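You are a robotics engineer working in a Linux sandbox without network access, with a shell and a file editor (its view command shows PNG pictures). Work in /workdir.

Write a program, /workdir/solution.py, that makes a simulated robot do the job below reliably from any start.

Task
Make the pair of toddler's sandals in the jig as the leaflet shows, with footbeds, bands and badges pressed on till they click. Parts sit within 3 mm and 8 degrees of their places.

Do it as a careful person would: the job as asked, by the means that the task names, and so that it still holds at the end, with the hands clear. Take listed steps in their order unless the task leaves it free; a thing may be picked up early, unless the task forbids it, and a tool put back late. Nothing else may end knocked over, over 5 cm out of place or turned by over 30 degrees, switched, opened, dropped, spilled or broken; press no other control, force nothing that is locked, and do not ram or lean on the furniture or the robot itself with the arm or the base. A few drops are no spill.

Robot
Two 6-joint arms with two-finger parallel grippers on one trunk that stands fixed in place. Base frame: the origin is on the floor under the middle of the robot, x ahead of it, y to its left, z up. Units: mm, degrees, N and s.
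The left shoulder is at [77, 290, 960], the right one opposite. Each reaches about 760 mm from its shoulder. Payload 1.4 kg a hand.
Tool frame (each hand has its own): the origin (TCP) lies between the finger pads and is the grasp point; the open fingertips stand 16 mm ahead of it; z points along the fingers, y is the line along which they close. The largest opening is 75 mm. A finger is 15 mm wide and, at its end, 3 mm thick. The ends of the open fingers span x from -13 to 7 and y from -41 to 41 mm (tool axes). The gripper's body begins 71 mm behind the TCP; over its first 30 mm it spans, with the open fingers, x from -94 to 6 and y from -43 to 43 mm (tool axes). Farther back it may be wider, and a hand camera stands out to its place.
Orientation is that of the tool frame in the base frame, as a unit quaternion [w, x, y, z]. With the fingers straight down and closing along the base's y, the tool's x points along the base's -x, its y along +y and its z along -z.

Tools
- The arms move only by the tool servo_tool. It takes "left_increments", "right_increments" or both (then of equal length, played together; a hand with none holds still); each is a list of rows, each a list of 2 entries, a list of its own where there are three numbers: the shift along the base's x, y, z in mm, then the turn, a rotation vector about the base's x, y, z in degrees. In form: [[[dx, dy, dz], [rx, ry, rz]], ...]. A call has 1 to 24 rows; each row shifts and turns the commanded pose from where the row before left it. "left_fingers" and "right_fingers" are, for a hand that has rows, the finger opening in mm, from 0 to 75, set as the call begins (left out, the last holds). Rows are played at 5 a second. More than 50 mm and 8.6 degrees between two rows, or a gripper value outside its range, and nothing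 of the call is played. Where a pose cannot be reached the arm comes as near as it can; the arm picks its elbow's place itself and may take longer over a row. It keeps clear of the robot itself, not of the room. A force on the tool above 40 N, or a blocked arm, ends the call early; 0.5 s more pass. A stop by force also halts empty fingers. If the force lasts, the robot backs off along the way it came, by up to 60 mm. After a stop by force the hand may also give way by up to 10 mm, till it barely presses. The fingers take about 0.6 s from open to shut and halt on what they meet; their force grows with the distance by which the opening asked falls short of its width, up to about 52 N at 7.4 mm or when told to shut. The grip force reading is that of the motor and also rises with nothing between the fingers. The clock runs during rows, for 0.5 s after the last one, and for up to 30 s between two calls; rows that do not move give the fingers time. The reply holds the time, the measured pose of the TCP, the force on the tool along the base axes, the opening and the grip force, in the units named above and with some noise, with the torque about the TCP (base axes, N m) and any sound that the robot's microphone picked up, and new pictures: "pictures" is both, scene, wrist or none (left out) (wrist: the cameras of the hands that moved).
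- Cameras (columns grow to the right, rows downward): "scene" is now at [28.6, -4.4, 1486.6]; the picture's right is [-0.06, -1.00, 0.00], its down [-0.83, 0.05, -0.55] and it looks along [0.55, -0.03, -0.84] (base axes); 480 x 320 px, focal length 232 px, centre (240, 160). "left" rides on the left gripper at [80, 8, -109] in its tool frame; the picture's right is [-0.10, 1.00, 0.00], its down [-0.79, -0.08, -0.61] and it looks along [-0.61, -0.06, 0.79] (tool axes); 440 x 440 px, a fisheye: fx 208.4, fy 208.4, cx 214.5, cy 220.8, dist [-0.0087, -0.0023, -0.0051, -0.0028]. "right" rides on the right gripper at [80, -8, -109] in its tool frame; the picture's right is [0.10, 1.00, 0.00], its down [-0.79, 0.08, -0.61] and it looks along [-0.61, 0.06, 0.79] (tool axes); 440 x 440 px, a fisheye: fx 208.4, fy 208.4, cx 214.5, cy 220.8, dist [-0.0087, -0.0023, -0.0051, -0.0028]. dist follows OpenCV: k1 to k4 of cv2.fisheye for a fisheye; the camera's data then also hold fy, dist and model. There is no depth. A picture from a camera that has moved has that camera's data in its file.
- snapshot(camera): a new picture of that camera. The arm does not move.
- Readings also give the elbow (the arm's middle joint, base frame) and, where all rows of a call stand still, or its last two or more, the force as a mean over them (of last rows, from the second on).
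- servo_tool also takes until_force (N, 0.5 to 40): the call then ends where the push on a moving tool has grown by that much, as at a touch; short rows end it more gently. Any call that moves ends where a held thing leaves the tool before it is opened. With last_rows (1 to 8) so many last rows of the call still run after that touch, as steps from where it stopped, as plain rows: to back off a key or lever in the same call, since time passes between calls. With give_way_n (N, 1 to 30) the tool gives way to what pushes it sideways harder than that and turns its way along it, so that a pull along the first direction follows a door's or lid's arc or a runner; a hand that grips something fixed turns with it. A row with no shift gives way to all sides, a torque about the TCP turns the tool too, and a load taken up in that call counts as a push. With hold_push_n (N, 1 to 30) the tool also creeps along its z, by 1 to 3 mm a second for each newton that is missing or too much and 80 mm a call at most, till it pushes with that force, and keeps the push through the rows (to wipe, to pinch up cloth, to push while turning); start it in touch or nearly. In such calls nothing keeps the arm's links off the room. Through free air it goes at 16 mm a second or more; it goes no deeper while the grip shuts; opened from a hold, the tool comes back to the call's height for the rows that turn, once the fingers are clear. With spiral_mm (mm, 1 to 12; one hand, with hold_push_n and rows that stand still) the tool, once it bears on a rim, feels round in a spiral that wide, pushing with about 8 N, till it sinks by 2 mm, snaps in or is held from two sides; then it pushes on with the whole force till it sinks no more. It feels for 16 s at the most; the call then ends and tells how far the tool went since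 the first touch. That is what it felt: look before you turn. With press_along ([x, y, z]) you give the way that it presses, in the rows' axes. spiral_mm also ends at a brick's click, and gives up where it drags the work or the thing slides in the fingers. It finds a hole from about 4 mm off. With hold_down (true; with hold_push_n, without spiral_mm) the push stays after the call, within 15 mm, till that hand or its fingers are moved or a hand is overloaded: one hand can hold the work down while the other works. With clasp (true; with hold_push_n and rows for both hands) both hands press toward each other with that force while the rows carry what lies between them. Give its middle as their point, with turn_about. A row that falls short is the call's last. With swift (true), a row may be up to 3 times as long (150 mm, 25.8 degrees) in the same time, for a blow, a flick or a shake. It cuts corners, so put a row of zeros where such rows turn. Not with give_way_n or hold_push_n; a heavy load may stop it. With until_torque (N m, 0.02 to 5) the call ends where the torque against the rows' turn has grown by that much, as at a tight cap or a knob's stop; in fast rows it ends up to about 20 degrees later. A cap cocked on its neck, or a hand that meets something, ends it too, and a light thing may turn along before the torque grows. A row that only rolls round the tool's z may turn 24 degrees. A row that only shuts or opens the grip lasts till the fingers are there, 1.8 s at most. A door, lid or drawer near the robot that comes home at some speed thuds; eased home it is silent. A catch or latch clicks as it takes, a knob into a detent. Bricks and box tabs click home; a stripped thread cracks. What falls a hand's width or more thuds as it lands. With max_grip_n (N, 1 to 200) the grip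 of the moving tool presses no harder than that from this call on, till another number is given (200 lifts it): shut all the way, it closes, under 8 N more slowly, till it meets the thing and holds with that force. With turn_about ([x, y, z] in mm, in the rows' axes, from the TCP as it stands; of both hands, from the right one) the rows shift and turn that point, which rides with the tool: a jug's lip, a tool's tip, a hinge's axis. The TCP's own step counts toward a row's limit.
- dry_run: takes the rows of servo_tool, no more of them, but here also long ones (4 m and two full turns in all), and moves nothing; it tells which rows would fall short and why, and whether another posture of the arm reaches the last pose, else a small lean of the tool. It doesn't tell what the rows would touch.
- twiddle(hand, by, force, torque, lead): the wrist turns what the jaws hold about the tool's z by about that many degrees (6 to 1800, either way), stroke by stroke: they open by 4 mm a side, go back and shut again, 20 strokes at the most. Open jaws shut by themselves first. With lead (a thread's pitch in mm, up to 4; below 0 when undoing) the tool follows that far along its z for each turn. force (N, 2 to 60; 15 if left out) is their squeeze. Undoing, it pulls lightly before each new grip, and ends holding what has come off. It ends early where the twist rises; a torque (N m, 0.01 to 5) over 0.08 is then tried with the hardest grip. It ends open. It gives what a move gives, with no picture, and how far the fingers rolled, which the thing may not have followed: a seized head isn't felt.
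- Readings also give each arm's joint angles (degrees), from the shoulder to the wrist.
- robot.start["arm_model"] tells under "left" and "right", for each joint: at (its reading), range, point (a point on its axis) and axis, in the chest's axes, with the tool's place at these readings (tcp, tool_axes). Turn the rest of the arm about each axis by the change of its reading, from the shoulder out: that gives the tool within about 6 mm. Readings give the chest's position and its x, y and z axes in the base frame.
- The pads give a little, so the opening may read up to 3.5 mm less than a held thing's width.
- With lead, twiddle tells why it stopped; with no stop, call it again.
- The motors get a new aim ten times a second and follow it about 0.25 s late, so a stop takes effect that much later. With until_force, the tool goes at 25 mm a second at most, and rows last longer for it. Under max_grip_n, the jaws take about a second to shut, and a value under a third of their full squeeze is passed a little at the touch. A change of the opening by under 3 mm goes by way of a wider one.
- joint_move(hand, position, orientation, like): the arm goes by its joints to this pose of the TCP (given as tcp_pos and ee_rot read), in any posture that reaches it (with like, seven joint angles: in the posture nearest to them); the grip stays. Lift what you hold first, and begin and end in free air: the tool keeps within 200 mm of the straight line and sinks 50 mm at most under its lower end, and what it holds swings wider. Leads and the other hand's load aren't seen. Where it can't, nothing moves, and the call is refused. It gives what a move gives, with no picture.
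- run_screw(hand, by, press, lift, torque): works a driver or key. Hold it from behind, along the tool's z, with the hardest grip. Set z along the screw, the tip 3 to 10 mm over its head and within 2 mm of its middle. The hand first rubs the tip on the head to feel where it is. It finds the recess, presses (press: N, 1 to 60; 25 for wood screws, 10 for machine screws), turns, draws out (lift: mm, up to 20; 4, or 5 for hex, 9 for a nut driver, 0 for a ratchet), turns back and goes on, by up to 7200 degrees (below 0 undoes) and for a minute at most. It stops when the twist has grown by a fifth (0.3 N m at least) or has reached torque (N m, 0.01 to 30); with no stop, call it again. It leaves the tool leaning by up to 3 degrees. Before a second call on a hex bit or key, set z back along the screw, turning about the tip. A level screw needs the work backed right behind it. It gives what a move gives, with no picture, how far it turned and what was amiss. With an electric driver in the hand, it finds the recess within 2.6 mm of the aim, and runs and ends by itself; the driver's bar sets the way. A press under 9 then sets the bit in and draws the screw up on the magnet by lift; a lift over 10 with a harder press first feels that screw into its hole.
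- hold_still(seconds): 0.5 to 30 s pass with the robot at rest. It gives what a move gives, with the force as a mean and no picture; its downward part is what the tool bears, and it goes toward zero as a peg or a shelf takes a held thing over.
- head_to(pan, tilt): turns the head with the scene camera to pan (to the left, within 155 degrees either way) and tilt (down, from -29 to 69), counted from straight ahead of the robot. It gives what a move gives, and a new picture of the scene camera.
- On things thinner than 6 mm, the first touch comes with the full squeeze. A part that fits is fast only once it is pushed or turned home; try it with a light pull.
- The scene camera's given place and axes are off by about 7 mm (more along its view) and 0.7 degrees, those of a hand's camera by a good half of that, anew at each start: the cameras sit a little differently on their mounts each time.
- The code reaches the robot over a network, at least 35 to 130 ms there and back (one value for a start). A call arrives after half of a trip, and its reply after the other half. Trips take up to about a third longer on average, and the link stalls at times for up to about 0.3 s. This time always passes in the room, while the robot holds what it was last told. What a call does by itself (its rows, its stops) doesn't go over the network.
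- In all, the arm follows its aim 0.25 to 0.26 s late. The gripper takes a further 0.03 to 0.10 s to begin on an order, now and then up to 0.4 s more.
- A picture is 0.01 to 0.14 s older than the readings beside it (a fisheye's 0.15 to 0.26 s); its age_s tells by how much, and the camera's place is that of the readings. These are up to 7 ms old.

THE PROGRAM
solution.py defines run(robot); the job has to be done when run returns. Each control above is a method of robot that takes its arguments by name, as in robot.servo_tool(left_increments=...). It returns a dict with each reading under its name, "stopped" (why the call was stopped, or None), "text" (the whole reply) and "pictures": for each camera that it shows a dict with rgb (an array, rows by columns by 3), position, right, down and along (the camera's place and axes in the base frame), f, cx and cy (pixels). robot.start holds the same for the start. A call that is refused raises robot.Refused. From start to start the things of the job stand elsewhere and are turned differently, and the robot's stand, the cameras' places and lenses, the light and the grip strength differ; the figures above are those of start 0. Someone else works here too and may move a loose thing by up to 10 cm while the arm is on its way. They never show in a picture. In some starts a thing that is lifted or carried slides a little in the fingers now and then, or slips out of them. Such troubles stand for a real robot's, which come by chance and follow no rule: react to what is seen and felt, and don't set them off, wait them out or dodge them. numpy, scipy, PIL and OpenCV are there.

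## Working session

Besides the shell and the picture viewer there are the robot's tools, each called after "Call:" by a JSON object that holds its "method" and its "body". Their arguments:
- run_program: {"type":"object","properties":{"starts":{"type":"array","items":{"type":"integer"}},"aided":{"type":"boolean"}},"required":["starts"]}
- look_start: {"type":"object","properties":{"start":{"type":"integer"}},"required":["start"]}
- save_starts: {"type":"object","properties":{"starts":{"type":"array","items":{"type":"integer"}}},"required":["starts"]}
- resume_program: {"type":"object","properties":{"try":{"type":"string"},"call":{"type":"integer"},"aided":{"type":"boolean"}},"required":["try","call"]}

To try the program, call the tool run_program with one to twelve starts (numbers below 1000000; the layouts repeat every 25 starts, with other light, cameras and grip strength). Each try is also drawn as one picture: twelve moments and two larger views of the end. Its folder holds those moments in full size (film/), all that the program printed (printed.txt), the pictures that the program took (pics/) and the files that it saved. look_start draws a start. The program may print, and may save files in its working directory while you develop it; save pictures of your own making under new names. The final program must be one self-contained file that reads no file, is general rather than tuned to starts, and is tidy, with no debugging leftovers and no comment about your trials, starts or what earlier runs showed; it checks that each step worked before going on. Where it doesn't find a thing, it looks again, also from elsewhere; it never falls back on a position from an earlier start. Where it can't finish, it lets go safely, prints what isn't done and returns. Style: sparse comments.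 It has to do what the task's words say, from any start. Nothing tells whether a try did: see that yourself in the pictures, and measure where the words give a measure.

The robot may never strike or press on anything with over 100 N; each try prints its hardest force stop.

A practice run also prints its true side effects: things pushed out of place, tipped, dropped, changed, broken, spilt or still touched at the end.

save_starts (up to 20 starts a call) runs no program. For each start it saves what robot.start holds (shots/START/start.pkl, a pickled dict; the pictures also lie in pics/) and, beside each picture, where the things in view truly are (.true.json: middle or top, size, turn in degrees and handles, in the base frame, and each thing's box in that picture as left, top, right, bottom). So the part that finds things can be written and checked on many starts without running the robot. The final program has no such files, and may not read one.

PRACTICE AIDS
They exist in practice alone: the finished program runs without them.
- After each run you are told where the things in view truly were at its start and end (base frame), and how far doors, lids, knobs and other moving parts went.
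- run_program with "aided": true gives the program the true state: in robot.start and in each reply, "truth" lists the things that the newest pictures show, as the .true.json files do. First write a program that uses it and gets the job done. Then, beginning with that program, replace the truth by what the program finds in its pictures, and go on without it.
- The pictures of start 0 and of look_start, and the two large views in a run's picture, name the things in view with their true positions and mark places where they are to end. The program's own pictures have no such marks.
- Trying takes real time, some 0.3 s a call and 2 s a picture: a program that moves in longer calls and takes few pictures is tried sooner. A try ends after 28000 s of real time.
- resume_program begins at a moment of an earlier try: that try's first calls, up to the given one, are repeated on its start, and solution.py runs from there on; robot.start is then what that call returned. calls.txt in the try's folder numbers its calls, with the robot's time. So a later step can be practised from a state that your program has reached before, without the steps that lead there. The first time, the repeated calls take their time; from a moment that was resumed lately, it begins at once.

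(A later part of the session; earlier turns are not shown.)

```bash
cd /workdir && cat src/a_geom.py src/b_models.py
```

```text
"""Assemble a pair of toddler's sandals in the jig.

The world frame is fixed to the jig. One Kalman filter holds the errors of both
arms and the poses of all parts; it is fed with model edges found in the hand
cameras' pictures. Lengths are in mm, angles in degrees, poses are 4x4 matrices.
"""
import collections
import copy
import functools
import itertools

import cv2
import numpy as np
from scipy import ndimage
from scipy.spatial import ConvexHull
from scipy.spatial.transform import Rotation

TABLE = 740.0
EYE = np.eye(4)
UP = np.array([0.0, 0.0, 1.0])


class Trouble(Exception):
    """A step did not work; the caller may try again."""


# ---------------------------------------------------------------- geometry

def pose(shift=(0, 0, 0), turn=(0, 0, 0)):
    T = np.eye(4)
    T[:3, :3] = cv2.Rodrigues(np.radians(np.array(turn, float)))[0]
    T[:3, 3] = shift
    return T


def at(x, y, z, yaw=0.0):
    return pose((x, y, z), (0, 0, yaw))


def from_axes(x, y, z, origin=(0, 0, 0)):
    u, _, v = np.linalg.svd(np.array([x, y, z], float).T)
    T = pose(origin)
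    T[:3, :3] = u @ v
    return T


def inv(T):
    M = np.eye(4)
    M[:3, :3] = T[:3, :3].T
    M[:3, 3] = -T[:3, 3] @ T[:3, :3]
    return M


def put(T, points):
    return np.asarray(points) @ T[:3, :3].T + T[:3, 3]


def nudge(T, step):
    """Shift by step[:3] and turn about the own origin by step[3:], in the parent's axes."""
    M = pose(turn=step[3:]) @ T
    M[:3, 3] = T[:3, 3] + step[:3]
    return M


def lifted(T, height):
    return at(0, 0, height) @ T


def gap(A, B):
    """The nudge that takes A to B."""
    turn = Rotation.from_matrix(B[:3, :3] @ A[:3, :3].T).as_rotvec()
    return np.r_[B[:3, 3] - A[:3, 3], np.degrees(turn)]


def size(v):
    return np.sqrt(np.sum(np.square(v), axis=-1))


def unit(v):
    return v / (size(v)[..., None] + 1e-12)


def dot(a, b):
    return np.sum(a * b, axis=-1)


def ramp(x, low, high):
    return np.clip((x - low) / (high - low), 0, 1)


def wrap(angle, period=360):
    return (angle + period / 2) % period - period / 2


def heading(T):
    return np.degrees(np.arctan2(T[1, 0], T[0, 0]))


def dragged(T, handle, centre, gyration, step):
    """Where a thing at T ends when a point of it is pulled a short way: it trails like a cart."""
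    point, lever = put(T, handle), put(T, handle) - put(T, centre)
    turn = np.degrees(np.cross(lever, step)[2] / (dot(lever[:2], lever[:2]) + gyration ** 2))
    return at(*(point + step), turn) @ pose(-point) @ T


def hand_pose(point, yaw, lean, roll=0.0):
    """Fingers down, camera behind; lean tips the fingers forward about their closing axis."""
    return at(*point, yaw) @ pose(turn=(0, -lean, 0)) @ pose(turn=(roll, 0, 0)) @ pose(turn=(0, 180, 0))


# ---------------------------------------------------------------- kinematics

JOINT_RANGE = np.array([[-148, 173], [-88, 118], [2, 175], [-88, 88], [2, 178], [-118, 118]])
LINK_MASS = np.array([1.4, 1.0, 0.45, 0.4, 0.8])
FLIP = pose(turn=(0, 180, 0))


def chain(q, side):
    """Frames of the six joints and of the tool; side is 1 (left) or -1 (right)."""
    links = (((60, 300 * side, 960), (0, 0, -side * q[0])), ((20, 0, 0), (0, q[1], 0)),
             ((0, 0, 264), (0, q[2] - 90, 0)), ((245, 0, 60), (0, q[3] - 90, 0)),
             ((0, 0, -74), (side * (q[4] - 90), 0, 0)), ((0, 0, 0), (0, 0, side * q[5])),
             ((-44, 0, -166.3), (0, 180, 0)))
    return list(itertools.accumulate((pose(*link) for link in links), np.matmul))


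def joints_for(T, side):
    """Joint angles for a tool pose, and the distance from shoulder to wrist (516 at most)."""
    w = put(T, (-44, 0, -166.3)) - (60, 300 * side, 960)
    azimuth = np.arctan2(w[1], w[0])
    M = at(0, 0, 0, -np.degrees(azimuth)) @ T @ FLIP
    tilt, pitch = np.arcsin(np.clip(-M[1, 2], -1, 1)), np.arctan2(M[0, 2], M[2, 2])
    out, up = np.hypot(w[0], w[1]) - 20 + 74 * np.sin(pitch), w[2] + 74 * np.cos(pitch)
    span, fore = np.hypot(out, up), np.hypot(245, 60)
    bend = np.arccos(np.clip((span ** 2 - 264 ** 2 - fore ** 2) / (2 * 264 * fore), -1, 1))
    q2 = np.arctan2(out, up) - np.arctan2(fore * np.sin(bend), 264 + fore * np.cos(bend))
    q3 = bend + np.arctan2(60, 245)
    q = [-side * azimuth, q2, q3, pitch - q2 - q3 + np.pi, side * tilt + np.pi / 2,
         side * np.arctan2(M[1, 0], M[1, 1])]
    return np.degrees(q), span


def joint_axes(frames, side):
    return np.array([sign * T[:3, k] for T, k, sign in zip(frames, (2, 1, 1, 1, 0, 2), (-side, 1, 1, 1, side, side))])


def weight_torques(q, side):
    frames = chain(q, side)
    p, axes = np.array([T[:3, 3] for T in frames]), joint_axes(frames, side)
    centres = np.vstack([(p[1:4] + p[2:5]) / 2, p[4], put(frames[6], (-40, 0, -100))])
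    return np.array([0.0] + [-0.00981 * LINK_MASS[j - 1:] @ np.cross(axes[j], centres[j - 1:] - p[j])[:, 2]
                             for j in range(1, 6)])


# ---------------------------------------------------------------- shapes

CONTOUR, CREASE, MARK = range(3)


def circle(x, y, radius, count=28):
    a = np.arange(count) * 2 * np.pi / count
    return np.c_[x + radius * np.cos(a), y + radius * np.sin(a)]


def box(x, y, length, width):
    return np.array([[-1, -1], [1, -1], [1, 1], [-1, 1]]) * (length / 2, width / 2) + (x, y)


def mirrored(outline, side):
    return outline if side > 0 else (outline * (1, -1))[::-1]


def outward(outline):
    along = unit(np.roll(outline, -1, axis=0) - outline)
    return np.c_[along[:, 1], -along[:, 0]]


def widened(outline, by):
    after = outward(outline)
    before = np.roll(after, 1, axis=0)
    return outline + by * (before + after) / (1 + dot(before, after))[:, None]


def spread(a, b, step):
    count = max(1, round(size(b - a) / step))
    return a + (b - a) * (np.arange(count)[:, None] + 0.5) / count


def edge_samples(a, b, face, other_face, role, step):
    """Rows of point, direction, the normals of the two faces that meet there, role and length."""
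    points = spread(a, b, step)
    rest = np.r_[unit(b - a), face, other_face, role, size(b - a) / len(points)]
    return np.c_[points, np.tile(rest, (len(points), 1))]


def ring_samples(outline, z, face, role, step):
    corners = np.c_[outline, np.full(len(outline), z)]
    return [edge_samples(a, b, face, np.r_[n, 0], role, step)
            for a, b, n in zip(corners, np.roll(corners, -1, axis=0), outward(outline))]


class Prism:
    """Counter-clockwise outlines (holes clockwise) drawn out from low to high along a frame's z."""
    GRID = 4

    def __init__(self, outlines, low, high, frame=EYE):
        self.outlines, self.frame = [np.array(o, float) for o in outlines], frame
        flat = np.vstack(self.outlines)
        self.low, self.high = np.r_[flat.min(axis=0), low], np.r_[flat.max(axis=0), high]
        self.corners = put(frame, [(*p, z) for p in flat for z in (low, high)])
        self.grid = np.zeros(np.int32((self.high - self.low)[1::-1] * self.GRID + 2), np.uint8)
        cv2.fillPoly(self.grid, [np.int32((o - self.low[:2]) * self.GRID * 16) for o in self.outlines], 1, shift=4)

    def samples(self, step, top_only=False):
        rows = []
        for outline in self.outlines:
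            rows += ring_samples(outline, self.high[2], UP, CREASE if top_only else CONTOUR, step)
            if not top_only:
                rows += ring_samples(outline, self.low[2], -UP, CONTOUR, step)
                normals = np.c_[outward(outline), np.zeros(len(outline))]
                rows += [edge_samples(np.r_[p, self.low[2]], np.r_[p, self.high[2]], a, b, CONTOUR, step)
                         for p, a, b in zip(outline, np.roll(normals, 1, axis=0), normals)]
        rows = np.vstack(rows)
        rows[:, :12] = (rows[:, :12].reshape(-1, 4, 3) @ self.frame[:3, :3].T).reshape(-1, 12)
        rows[:, :3] += self.frame[:3, 3]
        return rows

    def blocks(self, T, eye, rays, limit):
        """Which of the stretches eye + rays * (0..limit) pass through the prism of a thing at T."""
        M = inv(T @ self.frame)
        start, rays = put(M, eye), rays @ M[:3, :3].T + 1e-9
        a, b = (self.low - start) / rays, (self.high - start) / rays
        enter = np.maximum(np.minimum(a, b).max(axis=1), 0)
        leave = np.minimum(np.maximum(a, b).min(axis=1), limit)
        hit = enter < leave
        t = np.linspace(enter[hit], leave[hit], 20)[..., None]
        cell = np.int32((start[:2] + t * rays[hit, :2] - self.low[:2]) * self.GRID + 0.5)
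        hit[hit] = self.grid[cell[..., 1], cell[..., 0]].any(axis=0)
        return hit


class Shape:
    """A solid made of prisms. Its origin is at its bottom, and its x points to the toes once assembled."""

    def __init__(self, colour, prisms, period=360, step=1.5, marks=(), top_only=False, floor=0.0):
        self.colour, self.prisms, self.period, self.floor = colour, prisms, period, floor
        self.corners = np.vstack([p.corners for p in prisms])
        low, high = self.corners.min(axis=0), self.corners.max(axis=0)
        self.middle, self.height = (low + high) / 2, high[2]
        self.radius = size(self.corners - self.middle).max()
        self.small = self.radius < 30
        self.planes = np.unique(ConvexHull(self.corners).equations.round(3), axis=0)
        rows = [p.samples(step, top_only) for p in prisms]
        for mark in marks:
            rows += ring_samples(mark[::-1], self.height, UP, MARK, 1.5)
        self.samples = np.vstack(rows)

    def blocks(self, T, eye, rays, limit=np.inf):
        return np.any([p.blocks(T, eye, rays, limit) for p in self.prisms], axis=0)

    def distance(self, T, points):
        """Roughly how far the nearest of the points is from the hull."""
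        return (put(inv(T), points) @ self.planes[:, :3].T + self.planes[:, 3]).max(axis=1).min()

    def twins(self):
        """The turns that leave the shape as it is."""
        return [at(0, 0, 0, yaw) for yaw in range(0, 360, self.period or 15)]


PLATE_HEIGHT, RIM_HEIGHT, SOLE_HEIGHT, BED_HEIGHT, POCKET, TAB = 12.0, 5.7, 18.0, 14.0, 7.0, 11.0
SEAT_X, SEAT_Y = 7.3, 62.1
MODULE_X, SQUEAKER_X, CUSHION_X, LOW_X, HIGH_X = 29.8, -16.1, -62.0, 27.9, -16.1
FOOT = cv2.convexHull(np.float32(np.vstack(
    [circle(-65, 0, 28.05, 48), circle(27.9, 0.2, 38.8, 60), circle(54.6, -10.85, 25.15, 44)])))[:, 0].astype(float)
RIM = np.array([(-93.9, 0), (-91.3, -11.8), (-84.5, -21.3), (-74.8, -27.2), (-9, -39.95), (40.6, -39.85),
                (63.9, -35.1), (73.3, -29.2), (78.8, -21), (80.8, -11.5), (79.2, -1.3), (66.4, 18.2), (57.4, 27.6),
                (46.4, 35.4), (40.2, 37.9), (28.4, 40.1), (-8.6, 40.1), (-74.8, 27.1), (-84.5, 21.2), (-91.3, 11.7)])
POCKETS = [box(MODULE_X, 0, 23.5, 31.4), circle(SQUEAKER_X, 0, 8.65), circle(CUSHION_X, 0, 13.7)]
SLOTS = [box(x, side * y, 21, 4.8) for x, y in ((LOW_X, 30.95), (HIGH_X, 26.5)) for side in (1, -1)]
ACROSS = from_axes((0, 1, 0), (0, 0, 1), (1, 0, 0))
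LENGTHWISE = from_axes((0, 0, 1), (1, 0, 0), (0, 1, 0))


def rounded(outline, height, bevel):
    return [Prism([outline], bevel, height - bevel), Prism([widened(outline, -bevel)], 0, height)]


def foot_shape(colour, height, marks, side):
    return Shape(colour, [Prism([mirrored(FOOT, side)], 0, height)], step=3, marks=marks, top_only=True)


def band_shape(colour, span, height, rise, marks=()):
    def arch(half, top):
        a = np.linspace(0, 1, 12) ** 1.6 * np.pi / 2
        a = np.r_[a / 2, np.pi / 2 - a[-2::-1] / 2][::2]
        quarter = np.c_[half * np.abs(np.cos(a)) ** 0.615, height - rise + (rise - height + top) * np.sin(a) ** 0.615]
        return np.vstack([(half, TAB), quarter, (quarter * (-1, 1))[-2::-1], (-half, TAB)])
    profile = np.vstack([arch(span / 2, height), arch(span / 2 - 6, height - 5.3)[::-1]])
    tabs = [Prism([box(0, side * (span / 2 - 3.5), 20, 4)], 0, TAB) for side in (1, -1)]
    return Shape(colour, [Prism([profile], -14, 14, ACROSS)] + tabs, period=180, marks=marks)


def badge_shape(colour, lobes, notch):
    a = np.arange(6 * lobes) * np.pi / 3 / lobes
    reach = notch + (11 - notch) * np.abs(np.cos(a * lobes / 2)) ** (lobes < 6 and 1.5 or 0.8)
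    outline = np.c_[np.sin(a), -np.cos(a)] * reach[:, None]
    layers = [Prism([outline * scale], low, high) for scale, low, high in ((0.85, 6, 8.5), (1, 8.5, 12.5), (0.8, 12.5, 15))]
    return Shape(colour, layers + [Prism([circle(0, 0, 3.5, 12)], 0, 6)], step=1, floor=11)


def rim_shape(side):
    return Shape('rim', [Prism([mirrored(widened(RIM, 6.25), side), mirrored(RIM, side)[::-1]], 0, RIM_HEIGHT)], step=3)


def gripper_shape(width):
    back = np.array([(0, 17), (2.5, 16), (7, -2), (9.5, -20), (19, -38), (27, -48), (27, -60), (0, -60)])[::-1]
    blade = [(17, -6.5), (0, -20.5), (-27, -45), (-60, -80), (-60, 7), (17, 7)][::-1]
    prisms = [Prism([box(-40, 0, 108, 130)], -200, -48)]
    for side in (1, -1):
        prisms.append(Prism([mirrored((back + (width / 2, 0))[:, ::-1], side)[::-1, ::-1]], 2, 7.5, ACROSS))
        prisms.append(Prism([blade], side * (width / 2 + 1.5) - 1, side * (width / 2 + 1.5) + 1, LENGTHWISE))
    return prisms


def lattice(*spans):
    return np.array(list(itertools.product(*(np.linspace(*span) for span in spans))))


@functools.cache
def hand_points(width):
    """Points on the fingers, the gripper's body, the wrist and the camera, in the tool's frame."""
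    rows = ((16.5, -9, 3), (8, -14, 5), (-2, -23, 7), (-14, -34, 9), (-26, -46, 13), (-38, -60, 19), (-50, -85, 27))
    finger = np.array([(x, width / 2 + y, z) for z, far, thick in rows for x, y in
                       [(x, 0) for x in np.linspace(far, 7, 5)] + [(7, thick), (0, thick), (far, 3)]])
    return np.vstack([finger, finger * (1, -1, 1), lattice((-94, 6, 6), (-45, 45, 5), (-100, -65, 2)),
                      lattice((-80, -8, 3), (-38, 38, 3), (-200, -130, 3)), lattice((66, 96, 3), (-24, 24, 4), (-124, -96, 3))])


PLATE = Shape('wood', [Prism([box(0, 0, 216.7, 239.9)], 0.6, PLATE_HEIGHT - 0.6)], period=180, step=4)
NEXT_JOB = Shape('grey', [Prism([box(20, -715, 560, 400)], 0, 30)], step=50)
HOLDER = Shape('grey', [Prism([box(0, 0, 31, 102)], 0, 16.5)])
LEAFLET = Shape('white', [Prism([[(0, -97), (265, 38), (265, 45), (0, 97)]], -210, 210, LENGTHWISE)], step=50)
MODULE = Shape('green', [Prism([box(0, 0, 21.6, 29.6)], 0.3, 15.7)], period=180, step=1)
SQUEAKER = Shape('yellow', rounded(circle(0, 0, 7.75), 16, 1.2), period=0, step=1)
CUSHION = Shape('red', rounded(circle(0, 0, 12.7, 36), 16, 1.6), period=0, step=1)

PINCH = np.array([-2.5, 0, 11.5])
TIP = 16.5
TIP_CORNERS = np.array([(-6, 0, 16.5), (4.5, 0, 16.5), (6.8, 0, 15.4)])
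# The outline of a finger as its camera sees it, from the pad's far edge round the tip to its back.
FINGER = np.array([(-43.9, 1.98, -27), (-19.7, 0.37, 0), (-5.85, 0.41, 16.43), (4.38, 0.4, 16.27),
                   (6.55, 2.33, 15.31), (4.4, 6.74, -2), (7.34, 9.17, -20), (5.78, 18.71, -38)])
MOUNT = {1: from_axes((-0.0974, 0.9952, 0.0002), (-0.7871, -0.0769, -0.6121), (-0.6091, -0.0598, 0.7908),
                      (80.11, 7.82, -108.79)),
         -1: from_axes((0.097, 0.9953, 0.0001), (-0.7871, 0.0768, -0.612), (-0.6092, 0.0593, 0.7908),
                       (80.07, -7.85, -110.04))}
```

```bash
cd /workdir && cat src/c_vision.py src/d_arm.py
```

```text
# ---------------------------------------------------------------- pictures

# hue, its half width, least and greatest saturation
COLOURS = {'teal': (150, 13, 0.13, 1), 'green': (106, 22, 0.07, 1), 'blue': (197, 12.5, 0.1, 1),
           'purple': (238, 24, 0.09, 1), 'red': (-36, 16, 0.14, 1), 'orange': (-8, 10, 0.25, 1),
           'yellow': (23, 11, 0.15, 1), 'wood': (3, 14, 0.06, 0.42), 'table': (178, 22, 0.03, 0.22)}


def sample(image, pixels):
    grid = np.float32(pixels).reshape(-1, pixels.shape[-2], 2)
    values = cv2.remap(image, grid[..., 0], grid[..., 1], cv2.INTER_LINEAR)
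    return values.reshape(pixels.shape[:-1] + image.shape[2:])


class View:
    """A picture with its lens, its colours balanced on a known grey."""

    def __init__(self, picture, grey):
        self.focal = np.array([picture['f'], picture.get('fy', picture['f'])])
        self.centre = np.array([picture['cx'], picture['cy']])
        self.dist = picture.get('dist')
        self.T = from_axes(picture['right'], picture['down'], picture['along'], picture['position'])
        self.image = cv2.GaussianBlur(np.float32(picture['rgb'] * grey.mean() / grey), (0, 0), 0.6)
        r, g, b = cv2.GaussianBlur(self.image, (0, 0), 0.6).transpose(2, 0, 1)
        warm, green = (r - b) / (r + g + b + 15), (2 * g - r - b) / (r + g + b + 15) / 1.73
        self.hue, self.saturation = np.degrees(np.arctan2(green, warm)), np.hypot(warm, green)
        self.light = self.image[..., 1]
        self.maps = {}
        table = self.light[self.like('table') > 0.9]
        self.level = np.percentile(table, 65) if len(table) > 2000 else 105.0

    def like(self, colour):
        """How much each pixel looks like a colour, from 0 to 1."""
        if colour not in self.maps:
            if colour == 'white':
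                like = ramp(self.image.min(axis=2) / self.level, 1.0, 1.35) * ramp(self.saturation, 0.1, 0.06)
            elif colour == 'rim':
                like = ramp(self.image[..., 0] / self.level, 1.5, 1.0) * ramp(self.saturation, 0.16, 0.09)
            elif colour == 'dark':
                like = ramp(self.image.max(axis=2) / self.level, 1.15, 0.85) * ramp(self.saturation, 0.11, 0.05)
            else:
                hue, width, low, high = COLOURS[colour]
                like = (ramp(np.abs(wrap(self.hue - hue)), width + 3, width - 3) * ramp(self.light, 8, 20)
                        * ramp(self.saturation, 0.75 * low, 1.25 * low) * ramp(self.saturation, 1.1 * high, 0.9 * high))
            self.maps[colour] = np.float32(like)
        return self.maps[colour]

    def stretch(self, angle):
        return 1 + angle ** 2 * np.polyval(self.dist[::-1], np.minimum(angle, 1.4) ** 2)

    def project(self, points):
        X = put(inv(self.T), points)
        off = size(X[..., :2]) + 1e-9
        angle = np.arctan2(off, X[..., 2])
        return X[..., :2] * (angle * self.stretch(angle) / off)[..., None] * self.focal + self.centre

    def rays(self, pixels):
        m = (np.asarray(pixels, float) - self.centre) / self.focal
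        if self.dist is None:
            return unit(np.concatenate([m, np.ones_like(m[..., :1])], axis=-1)) @ self.T[:3, :3].T
        angle = size(m)
        for _ in range(5):
            angle = size(m) / self.stretch(angle)
        X = np.concatenate([unit(m) * np.sin(angle)[..., None], np.cos(angle)[..., None]], axis=-1)
        return X @ self.T[:3, :3].T

    def on_level(self, pixels, z):
        rays = self.rays(pixels)
        return self.T[:3, 3] + rays * ((z - self.T[2, 3]) / np.minimum(rays[..., 2], -1e-3))[..., None]

    def shows(self, pixels, margin=8):
        inside = np.all((pixels > margin) & (pixels < np.array(self.light.shape[::-1]) - 1 - margin), axis=-1)
        return inside if self.dist is None else inside & (size(pixels - self.centre) < 226 - margin)

    def blobs(self, colour, fill):
        mask = cv2.morphologyEx(np.uint8(self.like(colour) > 0.5), cv2.MORPH_CLOSE, np.ones((3, 3)))
        count, labels, stats, _ = cv2.connectedComponentsWithStats(mask)
        for k in range(1, count):
            if stats[k, cv2.CC_STAT_AREA] >= 12:
                blob = labels == k
                yield ndimage.binary_fill_holes(blob) if fill else blob

    def normals(self, points, directions, outward_hint):
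        pixels = self.project(points)
        along = unit(self.project(points + 0.05 * directions) - pixels)
        normals = np.c_[-along[:, 1], along[:, 0]]
        return pixels, normals * np.sign(dot(normals, self.project(points + 0.05 * outward_hint) - pixels))[:, None]

    def seek_edges(self, pixels, normals, reach, colour, by_shade):
        """Along each normal, the nearest clear step from the colour to another (or from light to dark)."""
        t = np.arange(-reach - 3, reach + 3.01, 0.5)
        line = pixels[:, None] + normals[:, None] * t[:, None]
        side = np.c_[-normals[:, 1], normals[:, 0]][:, None]
        rgb = sum(sample(self.image, line + k * side) for k in (-1, 0, 1)) / 3
        like = sum(sample(self.like(colour), line + k * side) for k in (-1, 0, 1)) / 3
        step = size(rgb[:, 8:-4] - rgb[:, 4:-8])
        inner, outer = rgb[:, 2:-10, 1], rgb[:, 10:-2, 1]
        shade = ramp((inner - outer) / (inner + 5), 0, 0.16) * like[:, 1:-11]
        fits = np.where(by_shade[:, None], shade, like[:, 1:-11] - like[:, 11:-1])
        if colour == 'wood':
            fits *= sample(self.like('table'), line)[:, 12:]
        peak = np.zeros(step.shape, bool)
        peak[:, 1:-1] = (step[:, 1:-1] >= step[:, :-2]) & (step[:, 1:-1] > step[:, 2:])
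        score = np.where(peak & (fits > 0.3), fits * np.sqrt(step) * np.exp(-0.5 * (t[6:-6] / reach) ** 2), 0)
        rows, best = np.arange(len(pixels)), np.clip(score.argmax(axis=1), 1, step.shape[1] - 2)
        a, b, c = (step[rows, best + k] for k in (-1, 0, 1))
        return t[6:-6][best] + 0.25 * (a - c) / np.minimum(a - 2 * b + c, -1e-6), score[rows, best] > 0


def hidden(eye, rays, limit, solids):
    mask = np.zeros(len(rays), bool)
    for solid, T in solids:
        mask |= solid.blocks(T, eye, rays, limit)
    return mask


def visible_edges(view, shape, T, solids):
    """Edge samples of a shape at T that the view shows clear of the other solids."""
    eye, rows = put(inv(T), view.T[:3, 3]), shape.samples
    rays = rows[:, :3] - eye
    top, wall = dot(rows[:, 6:9], rays) < 0, dot(rows[:, 9:12], rays) < 0
    wall_pixels = -dot(rows[:, 9:12], rays) * shape.height * view.focal[0] / dot(rays, rays)
    inner = top & ((rows[:, 12] == MARK) | ((rows[:, 12] == CREASE) & (wall_pixels > 4)))
    keep = inner | ((top != wall) & (rows[:, 12] != MARK))
    if shape.small:
        # A top face that is seen edge-on mirrors what lies behind it.
        keep &= (rows[:, 8] < 0.99) | (np.abs(unit(rays)[:, 2]) > 0.22)
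    rows, rays, inner = rows[keep], rays[keep], inner[keep]
    out = unit(np.cross(rows[:, 3:6], rays))
    out *= np.sign(dot(out, rows[:, 9:12] + rows[:, 6:9] * ~inner[:, None]))[:, None]
    R, eye = T[:3, :3].T, view.T[:3, 3]
    points, rays, out, directions = put(T, rows[:, :3]), rays @ R, out @ R, rows[:, 3:6] @ R
    pixel = size(rays) / view.focal[0]
    aside = out * pixel[:, None]
    keep = view.shows(view.project(points)) & (size(rays) < np.where((rows[:, 12] == MARK) | (shape.colour == 'rim'), 230, 520))
    keep &= inner | ~(shape.blocks(T, eye, rays + 1.2 * aside) | shape.blocks(T, eye, rays + 3 * aside))
    for k in (-3, 3):
        keep[keep] = ~hidden(eye, (rays + k * aside)[keep], 0.97, solids)
    length = rows[:, 13] * size(np.cross(directions, unit(rays))) / pixel
    weight = np.minimum(length / 2.5, 1) * np.where(rows[:, 12] == MARK, 0.3, 1)
    return rows[keep, :3], rows[keep, 3:6], out[keep] @ R.T, inner[keep], weight[keep]


def finger_edges(width):
    rows = []
    for a, b in zip(FINGER, FINGER[1:]):
        for side in (1, -1):
            ends = (np.array([a, b]) + (0, width / 2, 0)) * (1, side, 1)
            middle = np.array([0, side * (width / 2 + 5), -22])
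            rows += [np.r_[p, unit(ends[1] - ends[0]), unit(p - middle)] for p in spread(*ends, 2.5)]
    rows = np.array(rows)
    return rows[:, :3], rows[:, 3:6], rows[:, 6:], np.zeros(len(rows), bool), np.ones(len(rows))


def climb(score, start, moves, steps):
    """Pattern search for the highest score."""
    best, p = score(start), start
    for step in steps:
        for move in np.vstack([np.diag(moves), -np.diag(moves)]) * step:
            trial = score(p + move)
            if trial > best:
                best, p = trial, p + move
    return best, p


def overlap(a, b):
    return (a & b).sum() / max((a | b).sum(), 1)


def match_blob(view, blob, shape, attitude, floor, solids):
    """Best overlap of a colour blob with a shape that rests on a level, and the pose that gives it."""
    x, y, w, h = cv2.boundingRect(np.uint8(blob))
    pad, stride = max(w, h) // 2 + 4, max(1, max(w, h) // 26)
    grid = np.mgrid[x - pad:x + w + pad:stride, y - pad:y + h + pad:stride].reshape(2, -1).T
    grid, eye = grid[view.shows(grid, 2)], view.T[:3, 3]
    grid = grid[~hidden(eye, view.rays(grid), np.inf, solids)]
    rays, seen = view.rays(grid), blob[grid[:, 1], grid[:, 0]]
    if seen.sum() < 8:
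        return 0.0, EYE
    base = pose(-put(attitude, shape.middle)) @ attitude
    level = floor - put(base, shape.corners)[:, 2].min()
    period = shape.period if attitude is EYE else 360

    def placed(p):
        return at(p[0], p[1], level, p[2]) @ base

    def centre(mask):
        return view.on_level(grid[mask].mean(axis=0), level)[:2]

    def score(p):
        return overlap(shape.blocks(placed(p), eye, rays), seen)

    guesses = [np.r_[centre(seen), yaw] for yaw in range(0, max(period, 1), 15)]
    for p in guesses * 2:
        mask = shape.blocks(placed(p), eye, rays)
        if mask.any():
            p[:2] += centre(seen) - centre(mask)
    moves = (shape.radius / 80 + 0.2, shape.radius / 80 + 0.2, bool(period))
    best, p = max((climb(score, p, moves, (4, 4, 4, 2, 2, 1, 1)) for p in sorted(guesses, key=score)[-2:]),
                  key=lambda item: item[0])
    return best, placed(p)


# ---------------------------------------------------------------- estimation

class Belief:
    """Mean and covariance of all unknowns."""

    def __init__(self):
        self.x, self.P = np.zeros(0), np.zeros((0, 0))

    def add(self, sigma, mean=0.0):
        cells = np.arange(len(sigma)) + len(self.x)
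        self.x, self.P = np.pad(self.x, (0, len(sigma))), np.pad(self.P, (0, len(sigma)))
        self.reset(cells, sigma, mean)
        return cells

    def reset(self, cells, sigma, mean=0.0):
        self.fade(cells, 0.0, sigma)
        self.x[cells] = mean

    def fade(self, cells, keep, sigma):
        """Let the cells drift towards fresh noise of that size."""
        self.x[cells] *= keep
        self.P[cells] *= keep
        self.P[:, cells] *= keep
        self.loosen(cells, np.multiply(sigma, np.sqrt(1 - keep ** 2)))

    def save(self):
        return self.x.copy(), self.P.copy()

    def restore(self, saved):
        self.x, self.P = saved[0].copy(), saved[1].copy()

    def loosen(self, cells, sigma):
        self.P[cells, cells] += np.square(sigma)

    def measure(self, function, sigma):
        """Take in that the function of the unknowns is zero."""
        value = function(self.x)
        slope = np.array([function(self.x + 1e-4 * e) - value for e in np.eye(len(self.x))]) / 1e-4
        gain = self.P @ slope / (slope @ self.P @ slope + sigma ** 2)
        self.x, self.P = self.x - gain * value, self.P - np.outer(gain, slope @ self.P)

    def twists(self, function, cells):
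        """Derivative of a pose by the cells, as twists (turn, shift) about the world's origin."""
        back, J = inv(function(self.x)), np.zeros((6, len(self.x)))
        for cell in cells:
            x = self.x.copy()
            x[cell] += 1e-4
            D = function(x) @ back
            J[:, cell] = np.r_[D[2, 1], D[0, 2], D[1, 0], D[:3, 3]] / 1e-4
        return J


class Part:
    """A thing with a pose in the world or, while held, in a hand."""

    def __init__(self, belief, name, shape, T=None):
        self.belief, self.name, self.shape, self.base = belief, name, shape, T
        self.cells = belief.add(np.zeros(6))
        self.holder = None
        self.done = False

    def locate(self, T, sigma, holder=None):
        self.base, self.holder = T, holder
        self.belief.reset(self.cells, sigma)

    def local(self, x=None):
        pivot = PINCH if self.holder else self.base[:3, 3]
        return nudge(pose(pivot), (self.belief.x if x is None else x)[self.cells]) @ pose(-pivot) @ self.base

    def pose(self, x=None):
        return self.holder.tool(x) @ self.local(x) if self.holder else self.local(x)

    def centre(self):
        return put(self.pose(), self.shape.middle)

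    def twists(self):
        return self.belief.twists(self.pose, np.r_[self.cells, self.holder.cells] if self.holder else self.cells)


def edge_terms(view, colour, blur, T, edges, reach):
    """Information about a thing's twist from its edges, and the share of them found in place."""
    points, directions, out, by_shade, weight = edges
    if len(points) < 4:
        return np.zeros((6, 6)), np.zeros(6), None
    points = put(T, points)
    pixels, normals = view.normals(points, directions @ T[:3, :3].T, out @ T[:3, :3].T)
    offset, found = view.seek_edges(pixels, normals, reach, colour, by_shade)
    slope = np.stack([dot(view.project(points + 0.01 * e) - pixels, normals) / 0.01 for e in np.eye(3)], axis=1)
    # The last two unknowns take up how much blur widens outlines and shaded edges.
    A = np.c_[np.cross(points, slope), slope, ~by_shade, by_shade]
    trust = weight * found / (1 + (offset / max(0.6, reach / 4)) ** 2) / (0.3 + 0.08 * reach) ** 2
    trust /= (1 + (size(points - view.T[:3, 3]) / 260) ** 4) * (6 if colour == 'rim' else 1)
    H, b = A.T @ (A * trust[:, None]), A.T @ (trust * offset)
    share = H[:6, 6:] @ np.linalg.inv(H[6:, 6:] + np.diag([1 / blur ** 2, 10.0]))
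    agree = weight @ (found & (np.abs(offset) < 1.3)) / weight.sum() if weight.sum() > 5 else None
    return H[:6, :6] - share @ H[6:, :6], b[:6] - share @ b[6:], agree


# ---------------------------------------------------------------- arms

STILL = np.zeros(6)
PLAY = 0.165
BODY_PATCH = np.s_[375:425, 190:250]
DETOURS = sorted(itertools.product(range(-200, 81, 10), range(-40, 41, 5)), key=lambda d: np.hypot(d[0], 2.5 * d[1]))
LOCAL_ERROR = (0.9, 0.9, 0.9, 0.2, 0.2, 0.2)


class Arm:
    """One arm: its readings, the model of where its tool truly is, and its moves."""

    def __init__(self, robot, belief, name):
        self.robot, self.belief, self.name = robot, belief, name
        self.side = 1 if name == 'left' else -1
        self.pivot = EYE
        self.rest = hand_pose((270, 290, 1020), 0, 8) if self.side > 0 else hand_pose((230, -510, 1020), -45, 8)
        self.stand = belief.add((15, 15, 15, 1.2, 1.2, 2))
        self.zero = belief.add([2.2] * 6)
        self.sag = belief.add((0, 0.03, 0.03, 0.4, 0.4, 0), (0, 0.04, 0.04, 0.7, 0.7, 0))
        self.slack = belief.add([0.03], PLAY)
        self.local = belief.add(LOCAL_ERROR)
        self.mount = belief.add((3.1, 1.6, 3.7, 0.3, 0.3, 0.3))
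        self.cells = np.r_[self.stand, self.zero, self.sag, self.slack, self.local]
        self.reading = self.held = None
        self.trail, self.clicks = 0.0, 0
        self.grey = 3 * robot.start['pictures'][name]['rgb'][BODY_PATCH].mean(axis=(0, 1))
        self.read(robot.start)

    def read(self, reply):
        w, x, y, z = reply[self.name + '_ee_rot']
        T = pose(reply[self.name + '_tcp_pos'], np.degrees(Rotation.from_quat([x, y, z, w]).as_rotvec()))
        q = joints_for(T, self.side)[0]
        if self.reading is not None:
            moved = gap(self.reading, T)
            self.belief.fade(self.local, np.exp(-size(moved[:3]) / 300 - size(moved[3:]) / 60 - 0.01), LOCAL_ERROR)
            # The first joint has play: the link trails its motor.
            self.trail = np.clip(self.trail - (q[0] - self.q[0]) / PLAY, -1, 1)
        self.reply, self.reading, self.q = reply, T, q
        self.load = weight_torques(q, self.side)
        self.force = np.array(reply[self.name + '_force'])
        self.width = reply[self.name + '_width']

    def listen(self, reply):
        """Count the catches that are heard to take, less those that come undone."""
        sounds = str(reply.get('heard'))
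        self.clicks += sounds.count('snap') + sounds.count('click') - sounds.count('pop')

    def world(self, x):
        return nudge(self.pivot, x[self.stand]) @ inv(self.pivot)

    def tool(self, x=None):
        x = self.belief.x if x is None else x
        q = self.q + x[self.zero] + x[self.sag] * self.load
        q[:1] += x[self.slack] * self.trail
        return nudge(self.world(x) @ chain(q, self.side)[-1], x[self.local])

    def tips(self, x=None):
        """The height of the fingertips."""
        return put(self.tool(x), TIP_CORNERS)[:, 2].min()

    def camera(self, x=None):
        x = self.belief.x if x is None else x
        return self.tool(x) @ nudge(MOUNT[self.side], x[self.mount])

    def bearing(self, point):
        return np.degrees(np.arctan2(point[1] - 300 * self.side, point[0] - 60))

    def posed(self, q):
        other = copy.copy(self)
        other.q, other.load = q, weight_torques(q, self.side)
        return other

    def joints(self, T):
        """The joint readings at which the tool truly is at T, and the span of the arm there."""
        x = self.belief.x
        q, span = joints_for(inv(self.world(x)) @ T, self.side)
        return q - x[self.zero] - x[self.sag] * weight_torques(q, self.side), span

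    def follows(self, P, margin=2.0):
        """Whether a command is within the joints' ranges and clear of the robot's own platform."""
        q, span = joints_for(P, self.side)
        if span > 514 - margin or np.any((q < JOINT_RANGE[:, 0] + margin) | (q > JOINT_RANGE[:, 1] - margin)):
            return False
        x, y, z = put(P, hand_points(75)).T
        return not np.any((x < 166 + margin) & (np.abs(y) < 450) & (z < 858) | (np.hypot(x - 60, np.abs(y) - 300) < 82))

    def reaches(self, T, margin=4.0):
        return joints_for(T, self.side)[1] < 545 and self.follows(self.command(T), margin)

    def doubt(self, T):
        """How much a picture taken at T would tell about the arm's errors."""
        J = self.belief.twists(self.posed(self.joints(T)[0]).camera, np.r_[self.stand, self.zero, self.sag, self.mount])
        J = np.vstack([J[:3] * 280, J[3:] + np.cross(J[:3].T, T[:3, 3]).T])
        return np.linalg.slogdet(np.eye(6) + J @ self.belief.P @ J.T)[1]

    def command(self, T):
        """The pose that the readings show while the tool truly is at T."""
        q = joints_for(T, self.side)[0]
        return chain(q, self.side)[-1] @ inv(self.posed(q).tool()) @ T

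    def play(self, rows, width=None, **options):
        """Play rows of shifts and turns; returns why the robot stopped them, or None."""
        if width is not None:
            options[self.name + '_fingers'] = float(np.clip(width, 0, 75))
        for k in range(0, len(rows), 24):
            options[self.name + '_increments'] = [[row[:3].tolist(), row[3:].tolist()] for row in rows[k:k + 24]]
            reply = self.robot.servo_tool(**options)
            self.read(reply)
            self.listen(reply)
            if reply['stopped'] or 'out of reach' in reply['text']:
                return reply['stopped'] or 'out of reach'
        return None

    def shift(self, step, pace=25.0, rest=2, **options):
        step = np.r_[step, np.zeros(6 - len(step))]
        count = int(max(size(step[:3]) / pace, size(step[3:]) / 7)) + 1
        return self.play([step / count] * count + [STILL] * rest, **options)

    def step_to(self, T):
        """The change of the command that brings the tool to T, play and the command's lead included."""
        now, goal = self.joints(self.tool())[0], self.joints(T)[0]
        if abs(goal[0] - now[0]) > 0.03:
            goal[0] += self.belief.x[self.slack][0] * (self.trail + np.sign(goal[0] - now[0]))
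        return gap(chain(now, self.side)[-1], chain(goal, self.side)[-1])

    def move(self, T, **options):
        return self.shift(self.step_to(T), **options)

    def settle(self, T, within, tries=4, point=(0, 0, 0)):
        """Creep until a point that rides on the tool is where it would be with the tool at T."""
        for _ in range(tries):
            miss = put(T, point) - put(self.tool(), point)
            if max(size(miss[:2]), abs(miss[2]) / 1.7, size(gap(self.tool(), T)[3:]) / 1.2) < within:
                return
            if self.move(T):
                raise Trouble(f'the {self.name} arm met something')

    def eased(self, T, rise, clear):
        """A pose near T at its safe height, leaned or drawn in or out till the arm can have it."""
        outward = unit(np.r_[T[:2, 3] - (60, 300 * self.side), 0])
        for shift, lean in DETOURS:
            P = nudge(T, np.r_[outward * shift, np.cross(outward, UP) * lean])
            P = lifted(P, rise(P))
            if self.reaches(P, 3) and clear(P):
                return P
        return lifted(T, rise(T))

    def travel(self, T, rise, clear, **options):
        """Up to the safe height, across in joint space, and down to T."""
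        last = self.joints(T)[0]
        count = int(max(np.abs(last - self.q).max() / 3, size(gap(self.tool(), T)[:3]) / 10)) + 1
        joints = np.linspace(self.q, last, count + 1)
        way = [self.eased(self.posed(q).tool(), rise, clear) for q in joints]
        for k, end in ((0, self.tool()), (-1, T)):
            way[k] = lifted(way[k], max(end[2, 3] - way[k][2, 3], 0))
        path = [self.reading] + [self.command(P) for P in way + [T]]
        steps = np.array([gap(A, B) for A, B in zip(path, path[1:])])
        # The first joint slows down before it stops, or its link would be thrown across the play.
        turn = np.r_[0, np.abs(np.diff(joints[:, 0])) / (0.5 + 0.4 * np.abs(joints[1:, 0] - last[0])), 0]
        time = np.r_[0, np.cumsum(np.max([size(steps[:, :3]) / (20 if self.held else 40), size(steps[:, 3:]) / 8, turn], axis=0))]
        places = np.interp(np.linspace(0, time[-1], int(time[-1]) + 2), time, np.arange(len(path)))
        path = [nudge(path[k], steps[k] * (place - k)) for place in places for k in [min(int(place), len(steps) - 1)]]
        stopped = self.play([gap(A, B) for A, B in zip(path, path[1:])] + [STILL] * 2, **options)
        if stopped:
            raise Trouble(f'the {self.name} arm was stopped on its way: {stopped}')

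    def feel_down(self, depth, stray=np.inf):
        """Sink slowly by at most that depth; returns whether the tool met something.

        The joints' friction can stop a move as well, so only a second stop at one height counts.
        """
        start, last, clicks = self.reading[:3, 3], np.inf, self.clicks
        for force in (6, 9, 9, 10, 11, 12):
            if not self.shift((0, 0, start[2] - depth - self.reading[2, 3]), pace=1.5, rest=0, until_force=force):
                return False
            if last - self.reading[2, 3] < 1.2 or self.clicks > clicks or size(self.reading[:2, 3] - start[:2]) > stray:
                break
            last = self.reading[2, 3]
        return True

    def push(self, force, rows=(STILL,) * 3, **options):
        """Keep pushing down with that force while the rows are played."""
        self.play(rows, hold_push_n=force, press_along=[0, 0, -1], **options)

    def unload(self):
        for _ in range(5):
            if self.force[2] > 5:
                self.shift((0, 0, (self.force[2] - 2) / 2))

    def snapshot(self):
        reply = self.robot.snapshot(camera=self.name)
        self.listen(reply)
        picture = reply['pictures'][self.name]
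        self.grey += picture['rgb'][BODY_PATCH].mean(axis=(0, 1))
        view = View(picture, self.grey)
        view.T = self.camera()
        return view

    def solids(self):
        T = self.tool()
        return [(prism, T) for prism in gripper_shape(self.width)]


def track(arm, view, parts, others=(), reaches=(6, 4, 3, 2, 2), fingers=False):
    """Fit the parts' edges to the view and update the belief. Returns the share found for each."""
    belief = arm.belief
    prior, P = belief.x.copy(), belief.P
    camera = belief.twists(arm.camera, np.r_[arm.cells, arm.mount])
    items = [(part.shape.colour, 1.5 if part.shape.small else 0.25, part.pose, part.twists() - camera) for part in parts]
    if fingers:
        items.append(('dark', 0.2, arm.tool, belief.twists(arm.tool, arm.cells) - camera))
    gripper = gripper_shape(arm.width)
    for k, reach in enumerate(reaches):
        view.T = arm.camera()
        if k % 2 == 0:
            solids = {p: (p.shape, p.pose()) for p in (*parts, *others) if p.shape is not PLATE}
            hand = [(prism, arm.tool()) for prism in gripper]
            edges = [visible_edges(view, part.shape, part.pose(), hand + [s for p, s in solids.items() if p is not part])
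                     for part in parts] + [finger_edges(arm.width)] * fingers
        H, b, shares = np.zeros_like(P), np.zeros_like(prior), []
        for (colour, blur, where, J), found in zip(items, edges):
            info, pull, share = edge_terms(view, colour, blur, where(), found, reach)
            H += J.T @ info @ J
            b += J.T @ pull
            shares.append(share)
        after = np.linalg.solve(np.eye(len(P)) + P @ H, P)
        belief.x = prior + after @ (b + H @ (belief.x - prior))
    belief.P = (after + after.T) / 2
    view.T = arm.camera()
    return dict(zip(parts, shares))
```

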